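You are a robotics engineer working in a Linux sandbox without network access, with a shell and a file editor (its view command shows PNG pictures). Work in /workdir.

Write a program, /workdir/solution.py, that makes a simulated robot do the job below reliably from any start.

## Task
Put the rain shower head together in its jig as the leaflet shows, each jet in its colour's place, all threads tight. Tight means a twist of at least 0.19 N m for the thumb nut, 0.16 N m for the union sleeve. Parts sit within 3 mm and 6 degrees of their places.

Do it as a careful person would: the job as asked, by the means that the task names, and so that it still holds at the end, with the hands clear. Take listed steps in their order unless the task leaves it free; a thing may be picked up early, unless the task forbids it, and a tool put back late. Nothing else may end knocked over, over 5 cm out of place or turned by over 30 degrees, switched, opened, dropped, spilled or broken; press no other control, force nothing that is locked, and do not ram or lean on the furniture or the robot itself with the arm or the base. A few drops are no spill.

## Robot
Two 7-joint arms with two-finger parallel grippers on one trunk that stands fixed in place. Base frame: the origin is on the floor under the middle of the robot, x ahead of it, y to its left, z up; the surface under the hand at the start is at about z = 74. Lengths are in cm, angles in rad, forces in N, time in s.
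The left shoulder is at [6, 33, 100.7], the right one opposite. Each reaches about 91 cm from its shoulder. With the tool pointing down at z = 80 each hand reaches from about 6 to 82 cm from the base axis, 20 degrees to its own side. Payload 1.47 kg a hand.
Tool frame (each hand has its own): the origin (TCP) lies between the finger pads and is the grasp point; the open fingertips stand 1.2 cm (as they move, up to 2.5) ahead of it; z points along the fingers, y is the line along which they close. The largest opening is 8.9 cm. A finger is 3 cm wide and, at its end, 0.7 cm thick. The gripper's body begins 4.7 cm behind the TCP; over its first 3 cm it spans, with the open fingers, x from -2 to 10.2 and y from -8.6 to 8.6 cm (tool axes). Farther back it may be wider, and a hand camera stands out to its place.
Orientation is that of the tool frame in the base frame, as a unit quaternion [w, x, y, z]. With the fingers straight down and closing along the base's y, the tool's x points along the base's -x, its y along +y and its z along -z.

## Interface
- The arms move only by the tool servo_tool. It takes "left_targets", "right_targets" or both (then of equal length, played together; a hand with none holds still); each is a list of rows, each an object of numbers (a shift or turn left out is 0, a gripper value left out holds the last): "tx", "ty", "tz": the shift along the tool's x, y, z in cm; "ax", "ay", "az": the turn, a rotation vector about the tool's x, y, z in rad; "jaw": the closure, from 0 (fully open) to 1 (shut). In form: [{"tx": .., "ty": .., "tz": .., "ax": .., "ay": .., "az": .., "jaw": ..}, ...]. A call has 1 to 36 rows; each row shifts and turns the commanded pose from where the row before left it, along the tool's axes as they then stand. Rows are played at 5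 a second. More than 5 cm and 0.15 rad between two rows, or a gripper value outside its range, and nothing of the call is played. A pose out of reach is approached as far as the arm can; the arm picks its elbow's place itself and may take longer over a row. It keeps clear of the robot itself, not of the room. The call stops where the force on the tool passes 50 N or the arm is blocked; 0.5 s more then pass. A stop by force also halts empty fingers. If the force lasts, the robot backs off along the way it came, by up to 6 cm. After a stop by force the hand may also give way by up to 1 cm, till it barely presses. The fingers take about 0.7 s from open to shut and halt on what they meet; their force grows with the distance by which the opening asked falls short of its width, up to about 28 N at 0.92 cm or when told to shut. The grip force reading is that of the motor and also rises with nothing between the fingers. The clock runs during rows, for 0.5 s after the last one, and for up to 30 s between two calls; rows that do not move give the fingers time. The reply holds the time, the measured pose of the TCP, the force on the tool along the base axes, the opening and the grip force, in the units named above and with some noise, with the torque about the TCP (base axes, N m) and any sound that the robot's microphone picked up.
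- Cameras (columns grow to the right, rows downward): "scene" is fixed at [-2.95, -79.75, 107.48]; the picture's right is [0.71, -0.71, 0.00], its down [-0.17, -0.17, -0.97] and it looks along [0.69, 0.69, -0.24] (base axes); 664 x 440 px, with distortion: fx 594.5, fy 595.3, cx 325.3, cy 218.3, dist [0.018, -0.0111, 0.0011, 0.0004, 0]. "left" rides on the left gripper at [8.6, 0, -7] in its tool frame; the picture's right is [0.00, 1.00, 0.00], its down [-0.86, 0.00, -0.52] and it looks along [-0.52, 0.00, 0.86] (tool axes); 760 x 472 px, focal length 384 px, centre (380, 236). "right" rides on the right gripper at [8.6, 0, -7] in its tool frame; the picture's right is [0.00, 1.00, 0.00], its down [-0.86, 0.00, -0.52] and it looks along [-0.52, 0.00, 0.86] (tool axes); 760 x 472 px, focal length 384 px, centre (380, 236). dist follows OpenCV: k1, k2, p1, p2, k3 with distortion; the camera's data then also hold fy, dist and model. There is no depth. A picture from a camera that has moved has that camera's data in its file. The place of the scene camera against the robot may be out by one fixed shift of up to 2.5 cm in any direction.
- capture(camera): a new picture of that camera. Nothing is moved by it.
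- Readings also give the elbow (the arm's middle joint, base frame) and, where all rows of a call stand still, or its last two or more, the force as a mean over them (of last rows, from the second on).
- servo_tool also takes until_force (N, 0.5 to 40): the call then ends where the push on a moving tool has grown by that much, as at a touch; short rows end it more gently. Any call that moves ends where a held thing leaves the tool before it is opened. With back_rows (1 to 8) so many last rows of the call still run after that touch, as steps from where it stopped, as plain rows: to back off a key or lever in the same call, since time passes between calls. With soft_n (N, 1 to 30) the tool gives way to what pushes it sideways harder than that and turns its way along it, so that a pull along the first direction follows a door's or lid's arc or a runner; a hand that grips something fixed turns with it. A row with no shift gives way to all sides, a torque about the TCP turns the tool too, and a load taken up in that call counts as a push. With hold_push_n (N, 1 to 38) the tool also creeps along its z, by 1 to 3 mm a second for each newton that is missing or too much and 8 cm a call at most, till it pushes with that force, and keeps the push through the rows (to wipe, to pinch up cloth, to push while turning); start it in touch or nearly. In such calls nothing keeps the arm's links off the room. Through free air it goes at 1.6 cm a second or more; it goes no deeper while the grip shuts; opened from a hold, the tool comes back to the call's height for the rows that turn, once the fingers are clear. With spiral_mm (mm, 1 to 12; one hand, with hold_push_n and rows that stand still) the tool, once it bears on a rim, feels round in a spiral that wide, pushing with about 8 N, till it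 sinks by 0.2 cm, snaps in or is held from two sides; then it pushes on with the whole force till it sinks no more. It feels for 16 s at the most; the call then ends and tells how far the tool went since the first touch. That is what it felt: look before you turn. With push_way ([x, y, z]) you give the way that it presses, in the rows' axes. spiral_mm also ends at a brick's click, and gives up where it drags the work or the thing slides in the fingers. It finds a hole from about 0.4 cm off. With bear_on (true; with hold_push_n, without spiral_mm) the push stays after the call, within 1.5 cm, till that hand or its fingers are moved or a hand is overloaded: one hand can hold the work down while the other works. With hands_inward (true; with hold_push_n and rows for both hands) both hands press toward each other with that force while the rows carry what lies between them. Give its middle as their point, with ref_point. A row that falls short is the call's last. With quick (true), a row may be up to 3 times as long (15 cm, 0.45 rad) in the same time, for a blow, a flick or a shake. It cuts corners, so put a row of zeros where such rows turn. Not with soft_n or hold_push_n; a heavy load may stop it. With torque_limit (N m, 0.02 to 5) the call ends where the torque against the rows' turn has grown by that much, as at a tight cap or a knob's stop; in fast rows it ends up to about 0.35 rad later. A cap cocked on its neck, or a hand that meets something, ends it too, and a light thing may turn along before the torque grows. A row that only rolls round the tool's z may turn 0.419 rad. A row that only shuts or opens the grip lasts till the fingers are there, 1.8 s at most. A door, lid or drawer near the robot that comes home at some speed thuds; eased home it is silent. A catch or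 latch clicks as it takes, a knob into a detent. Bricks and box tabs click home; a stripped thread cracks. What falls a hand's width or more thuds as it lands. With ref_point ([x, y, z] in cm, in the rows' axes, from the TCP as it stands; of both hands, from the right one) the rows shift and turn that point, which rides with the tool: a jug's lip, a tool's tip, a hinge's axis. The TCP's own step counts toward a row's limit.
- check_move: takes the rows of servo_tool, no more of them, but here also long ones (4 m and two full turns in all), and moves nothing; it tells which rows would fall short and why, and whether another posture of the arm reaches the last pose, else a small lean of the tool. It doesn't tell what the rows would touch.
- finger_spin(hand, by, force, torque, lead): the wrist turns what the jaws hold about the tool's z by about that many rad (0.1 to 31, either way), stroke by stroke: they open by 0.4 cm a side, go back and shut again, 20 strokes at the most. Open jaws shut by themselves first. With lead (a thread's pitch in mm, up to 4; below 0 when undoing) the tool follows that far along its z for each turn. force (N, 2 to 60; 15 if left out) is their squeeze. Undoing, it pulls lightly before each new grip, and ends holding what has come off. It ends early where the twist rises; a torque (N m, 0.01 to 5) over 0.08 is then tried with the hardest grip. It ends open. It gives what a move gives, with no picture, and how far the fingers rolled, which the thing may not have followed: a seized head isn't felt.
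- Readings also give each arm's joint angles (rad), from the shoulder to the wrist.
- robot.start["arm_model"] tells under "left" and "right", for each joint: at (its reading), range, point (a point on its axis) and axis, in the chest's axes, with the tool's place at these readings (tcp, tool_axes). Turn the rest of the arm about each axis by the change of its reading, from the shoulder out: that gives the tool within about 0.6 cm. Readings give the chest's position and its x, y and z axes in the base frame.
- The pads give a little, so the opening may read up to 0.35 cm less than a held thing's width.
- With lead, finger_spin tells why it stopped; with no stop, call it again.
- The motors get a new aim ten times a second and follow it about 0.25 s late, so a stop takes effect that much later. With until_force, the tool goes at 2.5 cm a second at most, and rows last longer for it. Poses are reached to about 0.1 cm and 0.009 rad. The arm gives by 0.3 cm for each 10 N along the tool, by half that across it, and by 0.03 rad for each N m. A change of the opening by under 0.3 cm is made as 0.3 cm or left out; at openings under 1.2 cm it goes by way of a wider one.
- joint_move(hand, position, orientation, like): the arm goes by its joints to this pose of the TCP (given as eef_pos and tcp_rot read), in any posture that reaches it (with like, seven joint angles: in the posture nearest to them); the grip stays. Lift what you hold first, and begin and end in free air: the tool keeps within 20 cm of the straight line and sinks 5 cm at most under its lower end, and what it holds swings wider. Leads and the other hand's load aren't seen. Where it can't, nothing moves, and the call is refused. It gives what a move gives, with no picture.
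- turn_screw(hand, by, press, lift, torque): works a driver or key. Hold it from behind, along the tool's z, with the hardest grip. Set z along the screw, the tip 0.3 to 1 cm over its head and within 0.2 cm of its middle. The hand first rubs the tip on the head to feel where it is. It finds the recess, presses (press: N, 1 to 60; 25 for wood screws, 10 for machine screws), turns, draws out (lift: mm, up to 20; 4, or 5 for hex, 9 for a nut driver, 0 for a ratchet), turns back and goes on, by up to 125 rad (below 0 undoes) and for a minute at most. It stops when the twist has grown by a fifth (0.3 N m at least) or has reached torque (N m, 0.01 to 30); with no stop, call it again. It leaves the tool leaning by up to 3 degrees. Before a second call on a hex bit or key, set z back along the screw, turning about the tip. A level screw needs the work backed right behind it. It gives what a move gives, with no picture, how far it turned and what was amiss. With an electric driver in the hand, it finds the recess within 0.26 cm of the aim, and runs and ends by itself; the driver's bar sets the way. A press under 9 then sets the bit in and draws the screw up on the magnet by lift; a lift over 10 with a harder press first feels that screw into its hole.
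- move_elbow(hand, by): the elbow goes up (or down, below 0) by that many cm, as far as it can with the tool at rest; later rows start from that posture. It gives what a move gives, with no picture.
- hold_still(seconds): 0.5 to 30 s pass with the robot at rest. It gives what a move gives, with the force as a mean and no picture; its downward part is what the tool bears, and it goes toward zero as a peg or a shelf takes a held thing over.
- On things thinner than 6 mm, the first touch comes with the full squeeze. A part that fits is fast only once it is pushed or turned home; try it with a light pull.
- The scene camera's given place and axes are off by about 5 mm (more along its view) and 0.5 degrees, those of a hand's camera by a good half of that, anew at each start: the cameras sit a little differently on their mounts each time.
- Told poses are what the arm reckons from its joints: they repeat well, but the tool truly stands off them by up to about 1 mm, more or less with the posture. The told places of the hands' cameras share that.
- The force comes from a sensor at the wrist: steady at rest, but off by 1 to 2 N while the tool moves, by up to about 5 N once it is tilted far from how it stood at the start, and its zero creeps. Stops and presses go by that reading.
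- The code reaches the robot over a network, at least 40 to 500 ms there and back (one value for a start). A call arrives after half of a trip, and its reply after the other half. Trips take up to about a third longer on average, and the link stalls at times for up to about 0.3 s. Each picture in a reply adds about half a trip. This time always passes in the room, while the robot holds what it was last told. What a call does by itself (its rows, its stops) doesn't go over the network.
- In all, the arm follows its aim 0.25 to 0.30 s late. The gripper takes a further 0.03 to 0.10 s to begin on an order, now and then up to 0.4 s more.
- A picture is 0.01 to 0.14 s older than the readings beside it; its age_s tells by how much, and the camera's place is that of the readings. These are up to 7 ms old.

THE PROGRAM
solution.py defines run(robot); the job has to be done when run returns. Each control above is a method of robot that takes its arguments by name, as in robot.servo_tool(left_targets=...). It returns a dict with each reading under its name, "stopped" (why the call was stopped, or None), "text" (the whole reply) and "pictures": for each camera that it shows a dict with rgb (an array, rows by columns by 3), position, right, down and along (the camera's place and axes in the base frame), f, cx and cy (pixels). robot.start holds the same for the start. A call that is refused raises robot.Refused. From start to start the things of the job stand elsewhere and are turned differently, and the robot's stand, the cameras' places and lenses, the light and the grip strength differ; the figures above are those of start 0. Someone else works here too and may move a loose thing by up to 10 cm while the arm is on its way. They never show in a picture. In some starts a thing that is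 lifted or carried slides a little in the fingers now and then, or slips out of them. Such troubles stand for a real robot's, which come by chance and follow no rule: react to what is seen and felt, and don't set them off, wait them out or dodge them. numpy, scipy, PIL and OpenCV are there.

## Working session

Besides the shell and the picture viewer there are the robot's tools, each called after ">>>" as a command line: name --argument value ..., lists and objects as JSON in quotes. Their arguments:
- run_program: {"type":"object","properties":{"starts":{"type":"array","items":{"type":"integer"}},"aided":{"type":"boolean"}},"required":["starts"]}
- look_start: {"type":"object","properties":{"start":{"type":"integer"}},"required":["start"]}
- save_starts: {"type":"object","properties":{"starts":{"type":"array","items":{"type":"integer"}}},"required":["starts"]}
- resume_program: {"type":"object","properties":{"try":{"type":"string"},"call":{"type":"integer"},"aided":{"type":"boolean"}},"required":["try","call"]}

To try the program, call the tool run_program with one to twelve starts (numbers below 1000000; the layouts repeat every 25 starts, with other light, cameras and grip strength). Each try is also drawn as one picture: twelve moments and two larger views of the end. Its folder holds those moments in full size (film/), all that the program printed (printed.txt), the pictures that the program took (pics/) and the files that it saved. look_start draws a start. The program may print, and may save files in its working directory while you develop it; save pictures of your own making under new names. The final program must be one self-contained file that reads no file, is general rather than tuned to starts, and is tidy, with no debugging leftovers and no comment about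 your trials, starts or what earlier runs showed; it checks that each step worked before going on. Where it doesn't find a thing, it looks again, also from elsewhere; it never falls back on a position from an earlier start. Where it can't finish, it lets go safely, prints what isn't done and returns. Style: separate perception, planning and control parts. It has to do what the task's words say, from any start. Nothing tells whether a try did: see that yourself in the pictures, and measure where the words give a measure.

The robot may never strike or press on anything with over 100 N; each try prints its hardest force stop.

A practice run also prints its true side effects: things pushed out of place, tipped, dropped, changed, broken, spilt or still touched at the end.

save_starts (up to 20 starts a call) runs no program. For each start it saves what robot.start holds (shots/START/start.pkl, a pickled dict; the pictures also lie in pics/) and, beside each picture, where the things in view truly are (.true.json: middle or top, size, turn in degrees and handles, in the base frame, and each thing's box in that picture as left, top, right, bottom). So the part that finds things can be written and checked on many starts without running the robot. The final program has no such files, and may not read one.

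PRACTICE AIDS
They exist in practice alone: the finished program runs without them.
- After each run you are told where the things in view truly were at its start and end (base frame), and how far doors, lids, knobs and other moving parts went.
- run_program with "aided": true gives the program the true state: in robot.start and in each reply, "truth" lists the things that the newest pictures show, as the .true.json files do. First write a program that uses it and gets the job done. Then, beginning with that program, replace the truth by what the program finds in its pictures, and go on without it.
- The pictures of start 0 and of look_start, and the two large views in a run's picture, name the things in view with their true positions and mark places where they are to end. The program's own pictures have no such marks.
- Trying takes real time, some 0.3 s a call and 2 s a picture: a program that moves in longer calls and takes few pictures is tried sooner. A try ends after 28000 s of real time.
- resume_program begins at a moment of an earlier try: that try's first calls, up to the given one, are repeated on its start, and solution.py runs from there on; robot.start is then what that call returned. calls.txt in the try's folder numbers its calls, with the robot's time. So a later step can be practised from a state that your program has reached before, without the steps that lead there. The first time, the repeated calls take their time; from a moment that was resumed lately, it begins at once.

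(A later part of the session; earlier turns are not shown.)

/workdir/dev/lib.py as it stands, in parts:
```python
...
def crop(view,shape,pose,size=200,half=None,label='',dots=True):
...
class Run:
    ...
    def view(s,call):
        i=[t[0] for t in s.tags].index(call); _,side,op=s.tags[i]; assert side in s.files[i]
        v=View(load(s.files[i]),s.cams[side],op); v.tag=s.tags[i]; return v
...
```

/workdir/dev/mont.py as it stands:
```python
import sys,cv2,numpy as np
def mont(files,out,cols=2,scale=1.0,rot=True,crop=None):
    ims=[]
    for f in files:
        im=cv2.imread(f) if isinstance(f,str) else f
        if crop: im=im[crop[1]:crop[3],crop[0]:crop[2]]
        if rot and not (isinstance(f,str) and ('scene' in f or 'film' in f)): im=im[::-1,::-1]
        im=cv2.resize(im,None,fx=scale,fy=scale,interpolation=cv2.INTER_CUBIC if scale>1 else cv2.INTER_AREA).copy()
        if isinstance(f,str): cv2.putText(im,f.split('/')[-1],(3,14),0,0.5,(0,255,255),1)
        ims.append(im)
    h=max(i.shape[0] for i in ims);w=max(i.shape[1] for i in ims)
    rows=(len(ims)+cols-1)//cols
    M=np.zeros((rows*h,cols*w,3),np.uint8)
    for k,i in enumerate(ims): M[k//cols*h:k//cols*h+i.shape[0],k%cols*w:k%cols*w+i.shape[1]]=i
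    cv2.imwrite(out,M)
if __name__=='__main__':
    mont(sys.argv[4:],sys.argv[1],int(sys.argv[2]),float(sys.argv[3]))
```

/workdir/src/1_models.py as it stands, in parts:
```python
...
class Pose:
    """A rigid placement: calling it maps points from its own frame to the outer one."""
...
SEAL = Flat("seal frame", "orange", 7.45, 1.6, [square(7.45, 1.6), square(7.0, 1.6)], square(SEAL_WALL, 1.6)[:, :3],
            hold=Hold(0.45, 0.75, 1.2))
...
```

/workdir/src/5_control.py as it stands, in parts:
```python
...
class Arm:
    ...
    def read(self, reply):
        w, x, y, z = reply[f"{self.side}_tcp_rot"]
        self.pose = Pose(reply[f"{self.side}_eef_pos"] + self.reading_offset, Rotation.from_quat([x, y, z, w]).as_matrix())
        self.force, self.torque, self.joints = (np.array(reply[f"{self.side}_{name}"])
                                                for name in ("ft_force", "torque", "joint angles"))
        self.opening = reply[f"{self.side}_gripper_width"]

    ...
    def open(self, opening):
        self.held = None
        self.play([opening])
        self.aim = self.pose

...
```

```bash
cd /workdir && cat src/9_dev.py src/x3.py; cat dev/ev.sh dev/lg.sh dev/lib.py dev/crops.py dev/ed.py; ls; ls runs* | head -50
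```

```text
# ---------------- development wrapper ----------------
import sys, time, pickle, traceback
np.set_printoptions(precision=2, suppress=True, linewidth=200)
class Dev: call=0; t=0; truth=[]; crops=[]; fits=[]; quiet=False; job=None
def _f(v): return '['+' '.join(f'{x:.2f}' for x in np.ravel(v))+']'
def _who():
    return '/'.join([f.name for f in traceback.extract_stack() if f.name in vars(Job) and f.name not in('run','persist','fit_part','follow_route')][-2:])
class Spy:
    def __init__(s, robot): s.r=robot; s.start=robot.start; s.Refused=robot.Refused
    def __getattr__(s, name):
        def call(**kw):
            r=getattr(s.r,name)(**kw); Dev.call+=1; Dev.t=r.get('t',Dev.t); Dev.truth=r.get('truth',Dev.truth)
            if name!='capture':
                h=kw.get('hand') or ('left' if 'left_targets' in kw else 'right'); rows=kw.get(h+'_targets',[])
                a=[a for a in Dev.job.arms if a.side==h][0]; a.read(r)
                o={k:v for k,v in kw.items() if not k.endswith('targets') and k not in('push_way','like','orientation')}
                print(f'  #{Dev.call} {Dev.t} {_who()} {h[0]} n{len(rows)}',o or '',_f(a.pose.p),np.round(hand_angles(a.pose,a.shoulder)[:2]/DEG).astype(int),'F',a.force,'Tz',a.torque[2],'w',a.opening,r[h+'_gripper_force'],'J',a.joints.round(1),('STOP '+r['stopped'].split('): ')[-1][:48]) if r['stopped'] else '',('HEARD '+str(r['heard'])) if r.get('heard') else '',[l[:150] for l in r['text'].split('\n') if 'short' in l] or '')
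            return r
        return call
def _crop(view,shape,pose,label,size=200):
    c=pose(shape.middle); u=view.project(c); d=view.pose.inverse()(c)[2]
    s=size/2/((3.0 if isinstance(shape,Round) else 12)*384/d)
    M=np.array([[s,0,size/2-s*u[0]],[0,s,size/2-s*u[1]]])
    im=(255*(cv2.warpAffine(view.rgb[...,::-1].copy(),M,(size,size)).clip(0,255)/255)**0.7).astype(np.uint8)
    for q in view.outline(shape,pose)[1]@M[:,:2].T+M[:,2]:
        if 0<=q[0]<size-1 and 0<=q[1]<size-1: im[int(q[1]):int(q[1])+2,int(q[0]):int(q[0])+2]=(255,0,255)
    im=im[::-1,::-1].copy(); cv2.putText(im,label,(2,12),0,0.42,(0,0,0),3); cv2.putText(im,label,(2,12),0,0.42,(0,255,255)); return im
def _true(shape,pose):
    c=pose(shape.middle); T=[t for t in Dev.truth if t['name']==shape.name]
    if not T: return ''
    t=min(T,key=lambda t:np.linalg.norm(t['centre']-c)); return f"TRUE-est {_f(t['centre']-c)} tilt {t['tilt']} yaw {t['yaw']}" if np.linalg.norm(t['centre']-c)<25 else ''
def _note(tag,th,views,old=None):
    if views and ('pick' in tag or 'check_hold' in tag):
        for t in Dev.truth:
            if t['name']==th.shape.name and np.linalg.norm(t['centre']-th.middle)<3: tag+=' inhand'+_f(views[0].tool.inverse()(np.array(t['centre'])))
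    print(f' SEE #{Dev.call} {tag} {th.shape.name} {_f(th.pose.p)} tilt {th.pose.tilt/DEG:.1f} yaw {th.pose.yaw/DEG:.1f} score {th.score:.2f}',('d '+_f(th.pose.p-old.p)) if old else '',_true(th.shape,th.pose))
    if views: Dev.crops.append((Dev.call,tag,th.shape.name,cv2.imencode('.jpg',_crop(views[-1],th.shape,th.pose,f'{Dev.call} {tag.split(" ")[0][-10:]} {th.score:.2f}'),[1,92])[1]))
_settle=settle
def settle(shape,pose,views,*a,**k):
    th=_settle(shape,pose,views,*a,**k)
    if not Dev.quiet:
        _note(_who(),th,views,pose); Dev.fits.append((Dev.call,_who(),shape.name,pose.p,pose.R,th.pose.p,th.pose.R,[v.tag for v in views],a))
    return th
_fh=find_held
def find_held(held,view):
    th=_fh(held,view); _note('slid',Thing(th.shape,view.tool@th.pose,th.score),[view],view.tool@held.pose); return th
_vinit=View.__init__
def _vi(s,picture,camera,opening):
    _vinit(s,picture,camera,opening); s.tag=(Dev.call,[a.side for a in Dev.job.arms if a.camera is camera][0],opening); Dev.views.append((s.tag,Dev.truth))
View.__init__=_vi; Dev.views=[]; Dev.stocks=[]
_stock=Scene.take_stock
def _st(s,views,*a,**k):
    old=list(s.loose); t=time.process_time(); Dev.quiet=True
    Dev.stocks.append((Dev.call,[v.tag for v in views],s.plate.p,s.plate.R,s.leaflet.p,s.leaflet.R,list(s.clutter),[[(x.shape.name,x.pose.p,x.pose.R) for x in l] for l in(s.loose,s.built)]))
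    r=_stock(s,views,*a,**k); Dev.quiet=False
    for th in s.loose:
        if th not in old: _note('stock',th,best_views(views,th.middle)[:1])
    print(' STOCK missing',[(k.name,s.missing(k)) for k in(*KIT,SEAL,COVER) if s.missing(k)],'cpu',round(time.process_time()-t,1))
    for k in(*KIT,SEAL,COVER):
        if s.missing(k): print('   true',[(t['centre'],t['tilt']) for t in Dev.truth if t['name']==k.name])
    return r
Scene.take_stock=_st
_jinit=Job.__init__
def _ji(s,robot): _jinit(s,robot); Dev.job=s; experiment(s)
Job.__init__=_ji
def experiment(job): pass
_run=run
def run(robot):
    out=sys.stdout; sys.stdout=open('log.txt','w',buffering=1); t=time.time()
    try: _run(Spy(robot))
    except Exception: traceback.print_exc(file=sys.stdout); print('CRASH',file=out)
    finally:
        print('real',time.time()-t,'cpu',time.process_time())
        pickle.dump(dict(crops=Dev.crops,fits=Dev.fits,views=Dev.views,stocks=Dev.stocks,cams={a.side:(a.camera.mount,a.camera.offset) for a in Dev.job.arms}),open('dev.pkl','wb'))
        print('left',len(Dev.job.to_do),'real',int(time.time()-t),file=out)
_jrun=Job.run
def _jr(s):
    seats=[x for x in s.to_do if x.torque]
    _jrun(s)
    print('RECHECK')
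    things=[t for t in s.scene.built if t.shape in (NUT,SLEEVE)]
    for k in (1,4):
        th=things[k]; st=plan_stroke(s.scene,s.arms,th); arm=st.arm; w=th.shape.hold.width; yaw=(st.first+st.last)/2
        s.travel(arm,st.pose(th,yaw).raised(4.5),w+0.9); th.pose=settle(th.shape,th.pose,[arm.look()],0.5).pose
        arm.go(st.pose(th,yaw),speed=0.5,until_force=5); print('bore',s.wrench(arm,th,0.17))
        arm.go(arm.aim.raised(4.5)); settle(th.shape,th.pose,[arm.look()],0.5)
Job.run=_jr
ATTEMPTS=4
#!/bin/bash
# events of a batch
for d in runs/$1*; do echo "== $d $(grep -c fitted $d/log.txt) fitted"; awk '{ if (match($0,/#[0-9]+/)) n=substr($0,RSTART,RLENGTH); if ($0 ~ /HEARD/) print n, substr($0,index($0,"HEARD"),40); else if ($0 ~ /STOCK/ && s++) print n, $0; else if ($0 ~ /^turned/) t=t" "int($2); else if ($0 !~ /^ / && $0 !~ /fitted|^real|^Trace/) print n, substr($0,1,110) } END {print "turned" t}' $d/log.txt | tr '\n' ';' | sed 's/  */ /g; s/STOCK missing/S/g'; echo; done
#!/bin/bash
# lg.sh run from to : compact log
awk -v a=$2 -v b=$3 '{ if (match($0,/#[0-9]+/)) n=substr($0,RSTART+1,RLENGTH-1)+0; if (n>=a && n<=b) print }' runs/$1/log.txt | sed -E "s/ J \[[^]]*\]/${J:+&}/; s/STOP the force on the tool changed by as much as was/TOUCH/; s/'(until_force|hold_push_n|soft_n|torque_limit|spiral_mm)': /\1=/g; s/until_force/uf/; s/hold_push_n/push/; s/torque_limit/tl/; s/ +/ /g; s/\[ /[/g; s/ \]/]/g; s/ tilt 0.0 yaw -?0.[0-9]//" | cut -c1-${W:-170}
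import sys,glob,json,pickle,time,os
sys.path.insert(0,'/workdir/dev')
from top import load
from mont import mont
for _f in sorted(glob.glob('/workdir/src/[0-8]_*.py')): exec(compile(open(_f).read(),_f,'exec'))
np.set_printoptions(precision=2,suppress=True,linewidth=170)
def crop(view,shape,pose,size=200,half=None,label='',dots=True):
    c=pose(shape.middle); u=view.project(c); d=view.pose.inverse()(c)[2]
    h=(half or (3.2 if isinstance(shape,Round) else 12))*384/d; s=size/2/h
    M=np.array([[s,0,size/2-s*u[0]],[0,s,size/2-s*u[1]]])
    src=(255*(view.rgb[...,::-1]/255)**0.7); src[view.clear==0]*=[1.3,0.8,0.8]
    im=cv2.warpAffine(src,M,(size,size),flags=cv2.INTER_CUBIC).clip(0,255).astype(np.uint8)
    if dots:
      for q in view.outline(shape,pose)[1]@M[:,:2].T+M[:,2]:
        if 0<=q[0]<size-1 and 0<=q[1]<size-1: im[int(q[1]):int(q[1])+2,int(q[0]):int(q[0])+2]=(255,0,255)
    im=im[::-1,::-1].copy(); cv2.putText(im,label,(2,12),0,0.42,(0,255,255)); return im
SHAPES={s.name:s for s in (*KIT,SEAL,COVER,STUD_END,SPIGOT,PIPE_END,face_plate())}
class Run:
    def __init__(s,name):
        s.d='/workdir/runs/'+name; s.D=pickle.load(open(s.d+'/dev.pkl','rb')); s.cams={}
        for k,(m,o) in s.D['cams'].items(): c=s.cams[k]=Camera(); c.mount,c.offset=m,o
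        s.files=sorted((f for f in glob.glob(s.d+'/pics/*.png') if not os.path.basename(f).startswith('000')),key=lambda f:int(os.path.basename(f).split('_')[0]))
        s.tags=[t for t,_ in s.D['views'] if t[0]]; s.truth={t[0]:T for t,T in s.D['views']}
    def view(s,call):
        i=[t[0] for t in s.tags].index(call); _,side,op=s.tags[i]; assert side in s.files[i]
        v=View(load(s.files[i]),s.cams[side],op); v.tag=s.tags[i]; return v
    def scene(s,k=0,stock=False):
        call,tags,pp,pR,lp,lR,cl,(lo,bu)=s.D['stocks'][k]
        V0=[s.view(t[0]) for t in s.D['stocks'][0][1] if t[0]]
        sc=Scene(V0,Pose(pp,pR),Pose(lp,lR)); sc.clutter=cl
        sc.loose,sc.built=([Thing(SHAPES[n],Pose(p,R)) for n,p,R in l] for l in (lo,bu))
        V=[s.view(t[0]) for t in tags if t[0]] if k else V0
        if stock: sc.take_stock(V); k or sc.note_clutter(V)
        return sc,V
import sys,pickle,re,cv2,numpy as np
sys.path.insert(0,'/workdir/dev')
from mont import mont
# crops.py "regex on 'tag name'" run[:from-to] ...
ims=[]
for a in sys.argv[2:]:
    run,_,rg=a.partition(':'); lo,hi=map(int,rg.split('-')) if rg else (0,1e9)
    for call,tag,name,jpg in pickle.load(open(f'/workdir/runs/{run}/dev.pkl','rb'))['crops']:
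        if lo<=call<=hi and re.search(sys.argv[1],tag+' '+name): ims.append(cv2.imdecode(jpg,1))
print(len(ims)); mont(ims[:48],'/tmp/c.png',min(8,len(ims)),1.0,False)
def sub(f,a,b,n=1):
    s=open(f).read(); assert s.count(a)>=1,(f,a); open(f,'w').write(s.replace(a,b) if n==0 else s.replace(a,b,n))
def span(f,a,b,new):
    s=open(f).read(); i=s.index(a); j=s.index(b,i+1) if b else len(s); open(f,'w').write(s[:i]+new+s[j:])
M,P,S,PL,C,J,D=('/workdir/src/'+n for n in('1_models.py','2_perception.py','3_scene.py','4_planning.py','5_control.py','6_job.py','9_dev.py'))
build.sh
dev
pics
runs
shots
solution.py
src
src_v1
start0
003_start0
004_start0
005_start0
006_start0
007_start0
008_start0
009_start0
010_start0
011_start0
012_start0
013_start0
014_start100
014_start101
014_start102
014_start103
015_start100
015_start101
015_start102
015_start103
016_start100
017_start0
017_start101
017_start103
017_start104
017_start105
017_start106
017_start107
017_start108
```

View /workdir/start0/pics/000_scene.png

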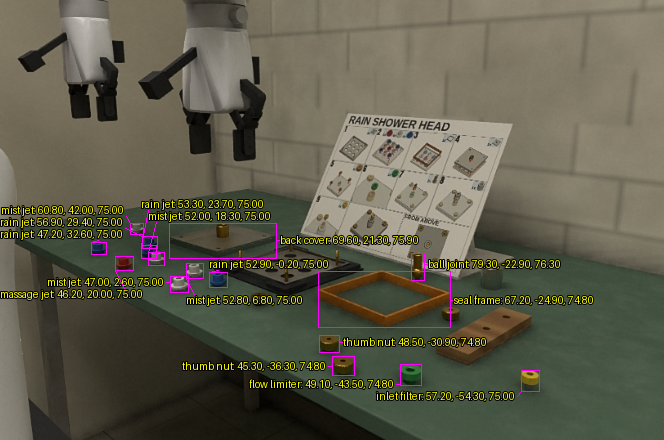

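```bash
cd /workdir && dev/ev.sh 017; nproc; free -g | head -2; df -h . | tail -1; ls runs/017_start0 runs/017_start0/film
```

```text
== runs/017_start0 19 fitted
#243 back cover: it slipped out of the left hand;#250 S [] cpu 0.9;#634 RECHECK;#637 IndexError: list index out of range;turned 38 41 42 42 19;
== runs/017_start101 14 fitted
#216 seal frame: it slipped out of the right hand;#223 S [] cpu 0.6;#327 thumb nut: row 2 steps farther than a row can; nothing moved;#363 thumb nut: row 2 steps farther than a row can; nothing moved;#497 thumb nut: it slipped out of the right hand;#504 S [] cpu 0.1;#513 S [] cpu 0.2;#521 thumb nut: it slipped out of the right hand;#528 S [] cpu 0.1;#587 thumb nut: it slipped out of the right hand;#612 thumb nut: it slipped out of the right hand;#645 thumb nut: it slipped out of the right hand;#684 thumb nut: it slipped out of the right hand;#688 Stopped: gave up on the thumb nut. Not done: thumb nut, flow limiter, ball joint, union sleeve, inlet filter.;turned 8 41 42;
== runs/017_start103 13 fitted
#364 thumb nut: it slipped out of the right hand;#371 S [] cpu 0.2;#413 thumb nut: it doesn't go in;#452 S [('thumb nut', 1)] cpu 0.4;#470 S [('thumb nut', 1)] cpu 1.8;#492 S [('thumb nut', 1)] cpu 2.6;#492 thumb nut: it isn't in its seat;#506 S [('thumb nut', 1)] cpu 0.5;#523 S [('thumb nut', 1)] cpu 1.8;#545 S [('thumb nut', 1)] cpu 2.3;#545 thumb nut: there is no way to grip it;#550 thumb nut: there is no way to grip it;#554 Stopped: gave up on the thumb nut. Not done: thumb nut, thumb nut, flow limiter, ball joint, union sleeve, inl;turned 37 38;
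== runs/017_start104 19 fitted
#595 RECHECK;#598 IndexError: list index out of range;turned 42 42 41 41 18;
== runs/017_start105 19 fitted
#319 thumb nut: it slipped out of the right hand;#606 RECHECK;#609 IndexError: list index out of range;turned 8 41 41 42 18;
== runs/017_start106 10 fitted
#241 back cover: it slipped out of the left hand;#248 S [] cpu 0.9;#292 back cover: it doesn't go in;#304 S [] cpu 1.0;#351 back cover: it doesn't go in;#363 S [] cpu 0.8;#377 S [] cpu 0.8;#419 back cover: it doesn't go in;#431 S [] cpu 1.0;#474 back cover: it doesn't go in;#486 S [] cpu 1.0;#488 Stopped: gave up on the back cover. Not done: back cover, thumb nut, thumb nut, thumb nut, thumb nut, flow lim;turned;
== runs/017_start107 19 fitted
#50 rain jet: it slipped out of the left hand;#57 S [] cpu 0.1;#676 RECHECK;#679 IndexError: list index out of range;turned 32 32 39 36 18;
== runs/017_start108 7 fitted
#187 mist jet: it slipped out of the right hand;#194 S [] cpu 8.3;#194 mist jet: there is no way to grip it;#198 mist jet: there is no way to grip it;#202 mist jet: there is no way to grip it;#206 mist jet: there is no way to grip it;#210 Stopped: gave up on the mist jet. Not done: mist jet, rain jet, seal frame, back cover, thumb nut, thumb nut, ;turned;
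2
               total        used        free      shared  buff/cache   available
Mem:               3           0           3           0           0           3
/dev/vda        252G  2.2G   79G   3% /
runs/017_start0:
calls.txt
dev.pkl
film
film.png
log.txt
pics
printed.txt
solution.py

runs/017_start0/film:
00_0s.png
01_51s.png
02_94s.png
03_160s.png
04_229s.png
05_361s.png
06_503s.png
07_729s.png
08_854s.png
09_1057s.png
10_1243s.png
11_1500s.png
```

```bash
cd /workdir && for r in 015_start100 015_start102 017_start0 017_start103 017_start104 017_start106 017_start107; do echo == $r; n=$(grep -n "lay_seal" runs/$r/log.txt | head -1 | cut -d: -f1); grep -E "lay_seal|SEE.*(release|check_hold|slid).*seal" runs/$r/log.txt | sed -E "s/ J \[[^]]*\]//; s/STOP the force on the tool changed by as much as was/TOUCH/; s/'(until_force|hold_push_n|soft_n|torque_limit|spiral_mm)': /\1=/g; s/until_force/uf/; s/ +/ /g; s/\[ /[/g; s/ \]/]/g" | grep -vE "lay_seal(/travel)? [lr] n[0-9]+ \[" | cut -c1-185 | tail -8; done
```

```text
== 015_start100
 #261 499.0 lay_seal r n8 {uf=4} [66.66 -6.33 81.81] [2 10] F [-0.9 0.2 -0.5] Tz 0.03 w 0.36 25.0 
 #262 502.1 lay_seal r n11 {uf=15} [66.68 -9.78 81.70] [1 10] F [-0.8 2.9 -1.4] Tz -0.03 w 0.43 26.1 
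 #263 504.4 lay_seal r n7 {uf=15} [66.63 -10.08 79.85] [0 10] F [-0.3 3.3 -0.6] Tz -0.01 w 0.43 25.7 
 #269 513.8 lay_seal r n13 {uf=5} [66.67 -10.11 78.39] [0 10] F [0. 2.6 0.8] Tz -0.06 w 0.43 25.9 TOUCH 
 #270 515.2 lay_seal/release r n1 [66.70 -10.26 78.38] [1 10] F [-0.5 0.6 0.1] Tz 0.0 w 1.4 0.1 
 #271 517.9 lay_seal/release r n8 [66.62 -10.21 87.39] [1 10] F [-0.3 0.6 -0.2] Tz -0.01 w 1.4 0.0 
 SEE #272 lay_seal/release seal frame [66.78 -3.11 74.95] tilt 0.0 yaw 0.1 score 0.93 d [0.01 -0.20 -0.00] TRUE-est [-0.08 0.11 0.05] tilt 0 yaw -90.0
== 015_start102
 #252 515.8 lay_seal r n8 {uf=4} [71.68 -1.31 81.78] [1 11] F [-0.4 -0.4 -0.5] Tz 0.03 w 0.36 25.7 
 #253 519.0 lay_seal r n11 {uf=15} [71.54 -4.92 81.74] [1 10] F [-0.2 1.1 -0.9] Tz 0.11 w 0.44 25.7 
 #254 521.6 lay_seal r n7 {uf=15} [71.62 -5.07 79.61] [0 11] F [0.2 2.2 -0.6] Tz 0.07 w 0.44 26.3 
 #257 527.7 lay_seal r n12 {uf=5} [71.57 -5.15 78.40] [0 11] F [0.2 3.2 -0.4] Tz 0.06 w 0.44 26.0 TOUCH 
 #258 529.2 lay_seal/release r n1 [71.59 -5.34 78.40] [0 11] F [-0.4 -0.3 0.] Tz 0.01 w 1.4 0.0 
 #259 531.9 lay_seal/release r n8 [71.61 -5.27 87.47] [0 11] F [-0.4 -0.1 -0.4] Tz 0.01 w 1.4 0.1 
 SEE #260 lay_seal/release seal frame [71.72 1.99 74.98] tilt 0.0 yaw -0.2 score 0.94 d [-0.08 -0.08 0.03] TRUE-est [-0.02 0.01 0.02] tilt 0 yaw -180.0
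== 017_start0
 #224 409.6 lay_seal r n8 {uf=4} [65.86 -6.19 81.86] [2 20] F [-0.5 0.3 -0.3] Tz 0.01 w 0.36 25.5 
 #225 412.7 lay_seal r n11 {uf=15} [65.74 -8.64 81.97] [2 20] F [1.3 12.4 -0.5] Tz -0.63 w 0.44 26.0 
 #226 415.4 lay_seal r n9 {uf=15} [65.78 -9.11 80.65] [-1 21] F [-1.6 11.2 8.9] Tz -0.55 w 0.44 25.7 
 #227 417.1 lay_seal r n13 {uf=5} [65.77 -9.03 80.59] [-1 21] F [-1.5 2. 0.3] Tz -0.11 w 0.39 25.6 TOUCH 
 #228 419.1 lay_seal/release r n1 [65.82 -9.13 80.60] [-1 21] F [-0.7 -1.6 0.2] Tz -0.01 w 1.43 1.0 
 #229 422.4 lay_seal/release r n8 [65.85 -9.16 89.48] [-1 21] F [-0.7 0.7 0.1] Tz -0.02 w 1.4 0.0 
 #230 423.4 lay_seal/release r n1 [65.84 -9.13 89.49] [-1 21] F [-0.8 0.7 0.2] Tz -0.03 w 1.4 0.1 
 SEE #231 lay_seal/release seal frame [66.85 -3.02 74.96] tilt 0.0 yaw 0.2 score 0.76 d [0.32 -0.13 0.01] TRUE-est [0.25 0.02 0.34] tilt 2 yaw -90.0
== 017_start103
 #230 358.6 lay_seal r n8 {uf=4} [61.83 -1.30 81.82] [2 10] F [0. 0.3 -0.3] Tz -0.01 w 0.35 25.5 
 #231 361.4 lay_seal r n11 {uf=15} [61.82 -4.76 81.85] [2 10] F [-0.7 2.7 -1.2] Tz -0.04 w 0.45 25.6 
 #232 363.8 lay_seal r n9 {uf=15} [61.74 -5.16 79.79] [0 11] F [-0.8 3.8 -0.9] Tz -0.13 w 0.45 26.3 
 #233 367.0 lay_seal r n13 {uf=5} [61.90 -5.17 78.46] [0 10] F [-0.8 2.3 1.3] Tz -0.04 w 0.45 26.1 TOUCH 
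 #234 368.5 lay_seal/release r n1 [61.89 -5.18 78.45] [0 10] F [0.2 0.5 0.1] Tz -0.01 w 1.4 0.0 
 #235 370.7 lay_seal/release r n8 [61.87 -5.25 87.40] [1 10] F [0.3 -0.4 -0.1] Tz 0.0 w 1.4 0.2 
 #236 371.5 lay_seal/release r n1 [61.85 -5.24 87.40] [0 10] F [0.2 0.3 0.] Tz -0.01 w 1.4 0.0 
 SEE #237 lay_seal/release seal frame [62.00 1.77 74.98] tilt 0.0 yaw -0.1 score 0.93 d [0.02 -0.09 0.03] TRUE-est [-0.10 0.23 0.02] tilt 0 yaw -90.0
== 017_start104
 #233 357.7 lay_seal r n8 {uf=4} [61.46 -6.33 81.73] [2 16] F [-0.3 0.3 -0.3] Tz 0.0 w 0.4 18.9 
 #234 360.5 lay_seal r n11 {uf=15} [61.34 -8.83 81.91] [2 16] F [0.9 11.9 -2.4] Tz -0.48 w 0.47 19.4 
 #235 362.9 lay_seal r n9 {uf=15} [61.42 -10.30 79.67] [0 16] F [-0.8 0.8 -0.6] Tz 0.01 w 0.45 18.8 
 #236 366.2 lay_seal r n13 {uf=5} [61.54 -10.18 78.52] [0 16] F [1.6 1.9 3.3] Tz -0.09 w 0.45 19.0 
 #237 367.6 lay_seal/release r n1 [61.52 -10.18 78.47] [0 16] F [-0.5 0.2 0.] Tz 0.0 w 1.4 0.1 
 #238 369.9 lay_seal/release r n8 [61.42 -10.20 87.19] [0 16] F [-0.7 0.4 0.] Tz -0.01 w 1.4 0.1 
 #239 370.7 lay_seal/release r n1 [61.41 -10.20 87.16] [0 16] F [-0.7 0.3 0.] Tz -0.01 w 1.4 0.1 
 SEE #240 lay_seal/release seal frame [61.84 -3.16 74.95] tilt 0.0 yaw 0.1 score 0.94 d [0.10 -0.11 0.00] TRUE-est [0.06 0.06 0.05] tilt 0 yaw 180.0
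== 017_start106
 #222 350.6 lay_seal r n8 {uf=4} [71.46 3.75 82.51] [3 20] F [0.1 0.3 -0.8] Tz 0.0 w 0.4 21.4 
 #223 353.4 lay_seal r n11 {uf=15} [71.36 0.41 82.51] [2 20] F [0.1 4.8 -1.7] Tz -0.02 w 0.43 21.3 
 #224 355.8 lay_seal r n9 {uf=15} [71.39 -0.19 80.53] [0 20] F [-0.3 2.5 -0.4] Tz -0.02 w 0.43 21.0 
 #225 359.0 lay_seal r n13 {uf=5} [71.39 -0.18 79.00] [0 20] F [1.3 2.5 1.3] Tz -0.05 w 0.43 21.6 
 #226 360.4 lay_seal/release r n1 [71.37 -0.19 79.03] [0 20] F [0.2 0. -0.4] Tz 0.01 w 1.39 0.1 
 #227 362.6 lay_seal/release r n8 [71.39 -0.30 87.87] [0 20] F [0.5 -0.3 -0.2] Tz 0.03 w 1.39 0.1 
 #228 363.4 lay_seal/release r n1 [71.39 -0.31 87.82] [0 20] F [0.4 -0.3 -0.2] Tz 0.03 w 1.39 0.0 
 SEE #229 lay_seal/release seal frame [71.73 6.99 74.95] tilt 0.0 yaw -0.2 score 0.75 d [-0.21 -0.00 -0.00] TRUE-est [-0.13 0.01 0.35] tilt 2 yaw -90.0
== 017_start107
 #237 383.1 lay_seal r n8 {uf=4} [58.62 7.48 81.76] [89 10] F [-0.5 -0.6 0.1] Tz -0.02 w 0.35 25.6 
 #238 386.1 lay_seal r n11 {uf=15} [55.16 7.49 81.80] [89 10] F [4.8 0.5 -2.2] Tz -0.05 w 0.45 26.2 
 #239 388.6 lay_seal r n9 {uf=15} [54.74 7.46 79.65] [90 10] F [3.9 -0.1 -0.7] Tz -0.03 w 0.45 26.5 
 #240 391.5 lay_seal r n13 {uf=5} [54.70 7.50 78.71] [90 11] F [2.3 -0.5 -0.1] Tz 0.01 w 0.45 26.2 TOUCH 
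 #241 393.4 lay_seal/release r n1 [54.69 7.50 78.69] [90 11] F [-0.9 -0.3 0.] Tz -0.02 w 1.4 0.0 
 #242 395.6 lay_seal/release r n8 [54.57 7.65 87.74] [90 10] F [-0.2 -0.1 -0.1] Tz 0.0 w 1.4 0.1 
 #243 396.5 lay_seal/release r n1 [54.58 7.64 87.70] [90 10] F [-0.2 -0.2 -0.2] Tz 0.0 w 1.4 0.0 
 SEE #244 lay_seal/release seal frame [61.70 7.72 74.96] tilt 0.0 yaw 0.1 score 0.85 d [-0.12 0.03 0.01] TRUE-est [-0.00 -0.62 0.34] tilt 2 yaw 90.0
```

```bash
cd /workdir && cat > /tmp/a1.py <<'E'
exec(open('/workdir/dev/lib.py').read())
ims=[]
for n in (0,103,104,106,107,105):
    r=Run(f'017_start{n}')
    for call,who,name,p0,R0,p,R,tags,a in r.D['fits']:
        if name=='seal frame' and 'release' in who:
            v=r.view(tags[0][0]); ims.append(crop(v,SEAL,Pose(p,R),480,11.5,str(n),dots=False))
mont(ims,'/tmp/c.png',3,1.0,False)
E
python3 /tmp/a1.py
```

```text
(no output)
```

View /tmp/c.png

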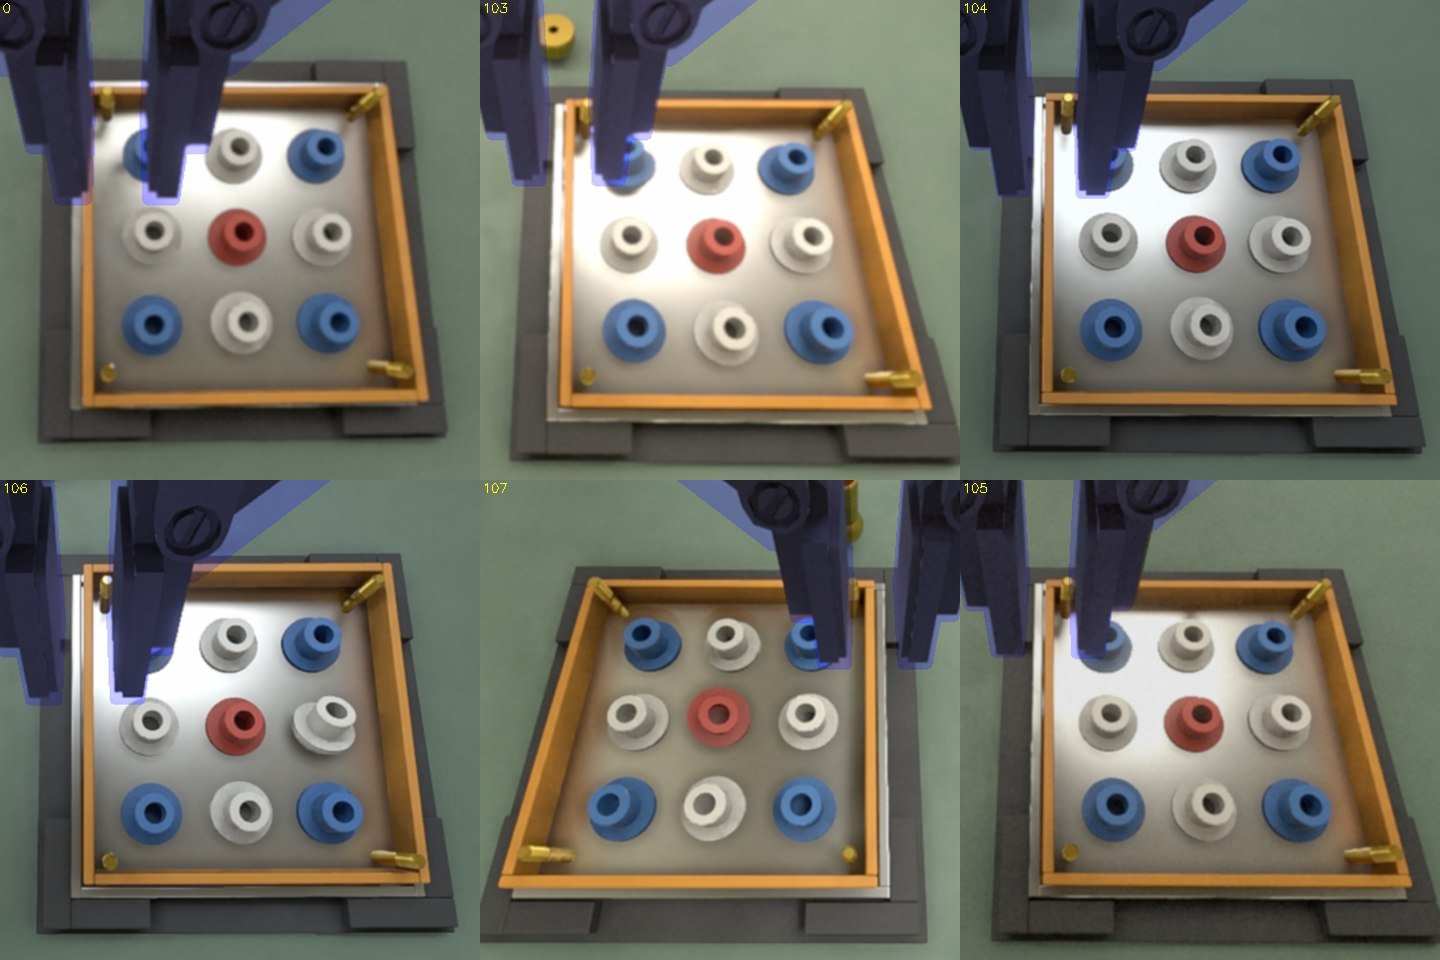

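```bash
cd /workdir && cat > /tmp/a1.py <<'E'
exec(open('/workdir/dev/lib.py').read())
ims=[]
for n in (0,103,104,106,107,101):
    r=Run(f'017_start{n}')
    L=[f for f in r.D['fits'] if f[2]=='seal frame' and 'check_hold' in f[1]]
    call,who,name,p0,R0,p,R,tags,a=L[-1]
    v=r.view(tags[0][0]); ims.append(crop(v,SEAL,Pose(p0,R0),440,12.5,str(n),dots=True))
mont(ims,'/tmp/c.png',3,1.0,False)
E
python3 /tmp/a1.py; grep -hE "SEE.*(check_hold|slid|pick).*seal" runs/017_start{0,103,104,106,107,101,105}/log.txt | cut -c1-200
```

```text
 SEE #215 pick inhand[-0.82 -7.18 7.51] seal frame [66.99 -24.90 73.99] tilt 0.0 yaw -4.4 score 0.97 d [0.06 -0.01 0.03] TRUE-est [0.21 -0.00 0.01] tilt 0 yaw -94.0
 SEE #219 pick inhand[-0.06 -7.23 2.62] seal frame [67.02 -24.84 73.99] tilt 0.0 yaw -4.5 score 0.76 d [0.03 0.05 0.00] TRUE-est [0.18 -0.06 0.01] tilt 0 yaw -94.0
 SEE #222 lay_seal/check_hold inhand[0.01 -7.16 2.67] seal frame [66.63 -2.78 80.92] tilt 0.0 yaw 0.1 score 0.64 d [-0.00 0.00 -0.00] TRUE-est [0.26 -0.12 -0.02] tilt 1 yaw -90.0
 SEE #222 slid seal frame [66.50 -2.80 80.71] tilt 10.2 yaw -0.2 score 0.81 d [-0.14 -0.01 -0.22] TRUE-est [0.26 -0.11 0.21] tilt 1 yaw -90.0
 SEE #221 pick inhand[-1.25 -7.43 7.46] seal frame [63.00 -26.65 73.98] tilt 0.0 yaw -5.3 score 0.97 d [0.02 -0.01 0.00] TRUE-est [-0.10 0.25 0.02] tilt 0 yaw -95.0
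 SEE #225 pick inhand[-0.42 -7.47 2.57] seal frame [63.01 -26.70 73.98] tilt 0.0 yaw -5.4 score 0.76 d [0.01 -0.04 0.00] TRUE-est [-0.11 0.30 0.02] tilt 0 yaw -95.0
 SEE #228 lay_seal/check_hold inhand[-0.48 -7.43 2.57] seal frame [61.99 1.84 80.90] tilt 0.0 yaw -0.5 score 0.69 d [0.00 -0.01 -0.00] TRUE-est [-0.20 0.26 -0.00] tilt 0 yaw -90.0
 SEE #228 slid seal frame [61.91 1.83 80.92] tilt 3.6 yaw -0.4 score 0.72 d [-0.08 -0.01 0.02] TRUE-est [-0.16 0.27 -0.02] tilt 0 yaw -90.0
 SEE #224 pick inhand[-1.29 -7.21 7.40] seal frame [59.72 -24.34 73.97] tilt 0.0 yaw -3.1 score 0.97 d [-0.13 -0.14 -0.02] TRUE-est [-0.02 0.14 0.03] tilt 0 yaw 177.0
 SEE #228 pick inhand[-0.37 -7.25 2.61] seal frame [59.70 -24.34 73.97] tilt 0.0 yaw -3.1 score 0.77 d [-0.01 -0.01 -0.00] TRUE-est [-0.01 0.04 0.03] tilt 0 yaw 177.0
 SEE #231 lay_seal/check_hold inhand[-0.32 -7.34 2.70] seal frame [61.84 -3.11 80.94] tilt 0.0 yaw -0.2 score 0.62 d [-0.01 0.01 -0.00] TRUE-est [0.06 0.11 -0.04] tilt 1 yaw 180.0
 SEE #231 slid seal frame [61.70 -3.12 80.90] tilt 5.9 yaw -0.3 score 0.77 d [-0.15 0.00 -0.04] TRUE-est [0.12 0.12 0.01] tilt 1 yaw 180.0
 SEE #212 pick inhand[-2.31 -7.10 7.29] seal frame [70.72 -15.38 73.91] tilt 0.0 yaw -25.0 score 0.98 d [0.02 -0.02 -0.01] TRUE-est [-0.12 -0.02 0.09] tilt 0 yaw -115.0
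 SEE #216 pick inhand[-0.74 -7.11 2.61] seal frame [70.80 -15.31 73.91] tilt 0.0 yaw -25.1 score 0.84 d [0.07 0.03 -0.00] TRUE-est [-0.21 -0.08 0.09] tilt 0 yaw -115.0
 SEE #219 lay_seal/check_hold inhand[-0.70 -7.24 2.79] seal frame [71.96 7.03 81.07] tilt 0.0 yaw -0.2 score 0.75 d [0.01 -0.00 0.00] TRUE-est [-0.07 -0.03 -0.07] tilt 1 yaw -90.0
 SEE #219 slid seal frame [72.10 7.01 80.38] tilt 0.0 yaw -0.1 score 0.87 d [0.15 -0.03 -0.69] TRUE-est [-0.21 -0.01 0.62] tilt 1 yaw -90.0
 SEE #227 pick inhand[-1.26 7.82 7.33] seal frame [62.56 -17.53 73.94] tilt 0.0 yaw 16.0 score 0.98 d [0.01 0.01 0.02] TRUE-est [0.04 -0.57 0.06] tilt 0 yaw 16.0
 SEE #231 pick inhand[-0.35 7.87 2.45] seal frame [62.53 -17.62 73.94] tilt 0.0 yaw 15.8 score 0.80 d [-0.03 -0.09 0.00] TRUE-est [0.07 -0.58 0.06] tilt 0 yaw 16.0
 SEE #234 lay_seal/check_hold inhand[-0.79 7.27 2.41] seal frame [61.92 7.53 80.97] tilt 0.0 yaw 89.8 score 0.70 d [0.00 0.00 -0.00] TRUE-est [-0.02 -0.53 0.03] tilt 1 yaw 90.0
 SEE #234 slid seal frame [61.92 7.52 80.97] tilt 0.7 yaw 89.8 score 0.70 d [0.00 -0.02 -0.01] TRUE-est [-0.02 -0.53 0.03] tilt 1 yaw 90.0
 SEE #211 pick inhand[-1.41 7.27 7.31] seal frame [65.68 -28.54 73.96] tilt 0.0 yaw 10.2 score 0.98 d [0.01 0.02 0.00] TRUE-est [-0.28 -0.06 0.04] tilt 0 yaw -170.0
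 SEE #215 pick inhand[-0.60 7.25 2.51] seal frame [65.70 -28.55 73.96] tilt 1.1 yaw 10.2 score 0.84 d [0.02 -0.03 -0.00] TRUE-est [-0.30 -0.05 0.04] tilt 0 yaw -170.0
 SEE #229 pick inhand[-1.41 7.29 7.45] seal frame [65.73 -28.49 73.96] tilt 0.0 yaw 9.9 score 0.98 d [0.03 -0.03 0.00] TRUE-est [-0.33 -0.11 0.04] tilt 0 yaw -170.0
 SEE #233 pick inhand[-0.63 7.22 2.57] seal frame [65.74 -28.47 73.95] tilt 0.0 yaw 10.0 score 0.86 d [0.02 -0.03 -0.00] TRUE-est [-0.34 -0.03 0.05] tilt 0 yaw -170.0
 SEE #236 lay_seal/check_hold inhand[-0.73 7.22 3.34] seal frame [67.23 -7.92 80.93] tilt 0.2 yaw -0.0 score 0.75 d [0.02 0.01 -0.00] TRUE-est [-0.33 0.02 -0.73] tilt 4 yaw -180.0
 SEE #236 slid seal frame [67.17 -7.89 80.65] tilt 4.0 yaw 0.1 score 0.86 d [-0.04 0.04 -0.28] TRUE-est [-0.32 -0.01 -0.45] tilt 4 yaw -180.0
 SEE #218 pick inhand[-0.96 -7.32 7.51] seal frame [67.95 -31.75 73.95] tilt 0.0 yaw -9.4 score 0.96 d [-0.07 0.12 -0.05] TRUE-est [0.25 -0.15 0.05] tilt 0 yaw -10.0
 SEE #222 pick inhand[-0.21 -7.16 2.54] seal frame [67.84 -31.62 73.95] tilt 0.0 yaw -9.1 score 0.82 d [-0.12 0.11 -0.00] TRUE-est [0.16 -0.18 0.05] tilt 0 yaw -9.0
 SEE #225 lay_seal/check_hold inhand[-0.29 -7.09 2.51] seal frame [66.59 -7.68 80.95] tilt 0.0 yaw 0.1 score 0.68 d [-0.00 0.00 -0.00] TRUE-est [0.10 -0.23 0.05] tilt 1 yaw 0.0
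 SEE #225 slid seal frame [66.59 -7.68 80.95] tilt 0.7 yaw 0.1 score 0.67 d [-0.01 0.00 0.00] TRUE-est [0.11 -0.23 0.05] tilt 1 yaw 0.0
```

View /tmp/c.png

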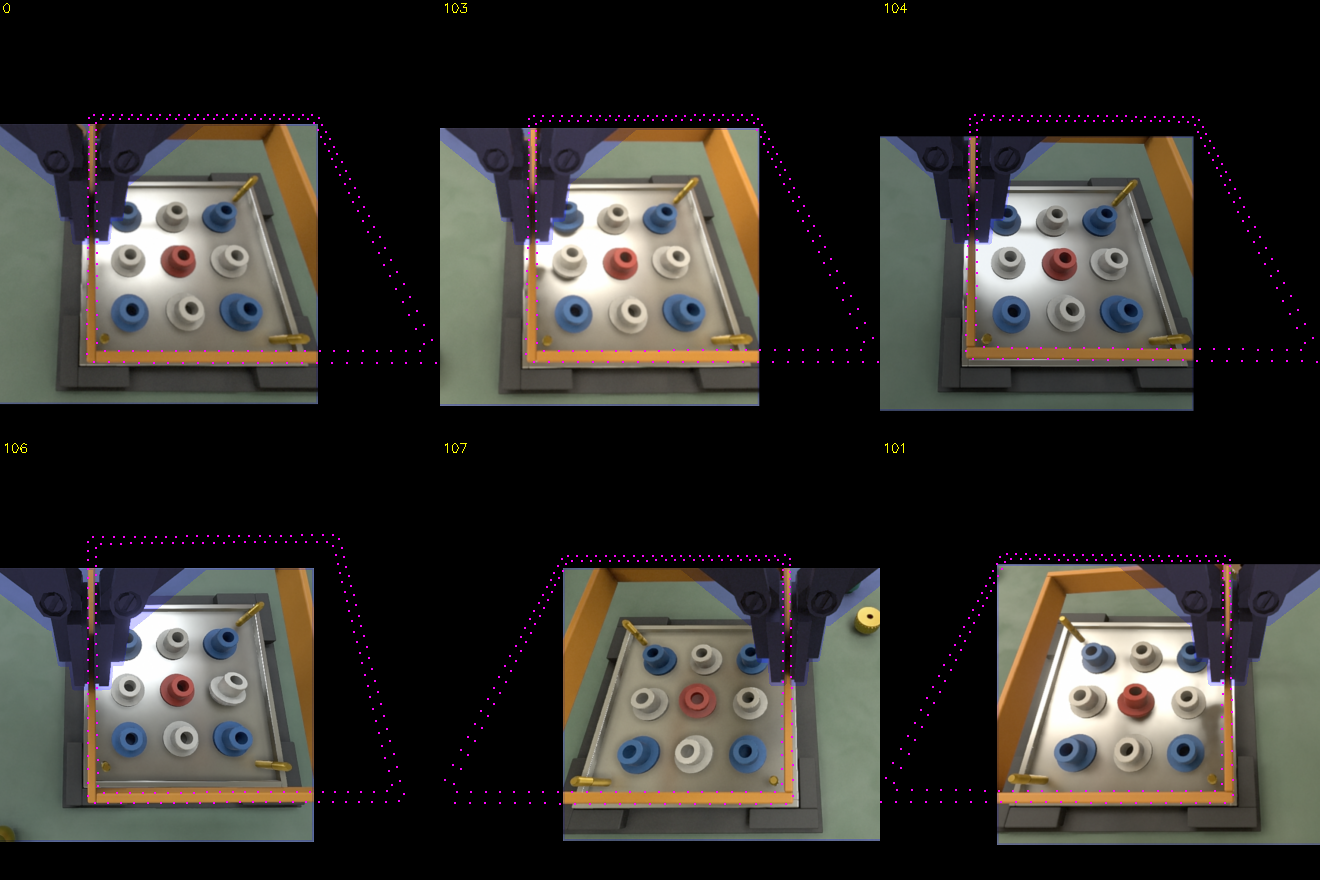

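```bash
cd /workdir && cat /tmp/t7.py; python3 /tmp/t7.py 2>&1 | tail -30 | cut -c1-200
```

```text
exec(open('/workdir/dev/lib.py').read())
out=[]
for d in sorted(glob.glob('/workdir/runs/017*')+glob.glob('/workdir/runs/015*')):
    r=Run(os.path.basename(d)); g=None
    calls=[t[0] for t in r.tags]
    for call,who,name,p0,R0,p,R,tags,a in r.D['fits']:
        if who=='pick' and len(a)>1:
            k=calls.index(call)
            if k+1>=len(calls) or calls[k+1]-call>4: continue
            v0,v1=r.view(call),r.view(calls[k+1]); s=SHAPES[name]; held=Thing(s,v0.tool.inverse()@Pose(p,R)); tr=[]
            for v in (v0,v1):
                T=[t for t in r.truth[v.tag[0]] if t['name']==name and np.linalg.norm(t['centre']-v.tool(held.middle))<3]
                if T: tr.append((v.tool.inverse()(T[0]['centre']+v.camera.offset),T[0]['tilt']))
            dd=tr[1][0]-tr[0][0] if len(tr)==2 else np.full(3,np.nan)
            out.append((os.path.basename(d),call,calls[k+1],name,held.pose.p,held.pose.R,dd,[t[1] for t in tr]))
            if np.hypot(dd[0],dd[2])>0.14 or (len(tr)==2 and abs(tr[0][1]-tr[1][1])>2): print(d[-12:],call,name,dd,[t[1] for t in tr],v0.tag[2],v1.tag[2])
pickle.dump(out,open('/tmp/held.pkl','wb')); print(len(out))
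017_start101 158 rain jet [-0.14  0.11  0.03] [3, 2] 1.49 1.43
017_start101 233 seal frame [-0.12 -0.04  0.77] [0, 4] 0.4 0.4
017_start103 65 mist jet [-0.14  0.05 -0.05] [1, 1] 1.55 1.55
017_start106 48 rain jet [-0.46 -0.02  0.2 ] [2, 6] 1.45 1.45
017_start106 66 mist jet [-0.17  0.11 -0.1 ] [3, 3] 1.49 1.45
017_start106 216 seal frame [ 0.1  -0.13  0.21] [0, 1] 0.4 0.4
017_start107 64 rain jet [ 0.13  0.04 -0.08] [0, 0] 1.47 1.47
017_start107 118 mist jet [-0.15 -0.02 -0.06] [0, 0] 1.57 1.57
017_start107 136 massage jet [-0.15  0.04 -0.09] [1, 2] 1.47 1.47
017_start107 154 mist jet [-0.18  0.06 -0.07] [0, 0] 1.47 1.47
017_start108 85 rain jet [-0.02 -0.05 -0.16] [0, 0] 1.48 1.48
165
```

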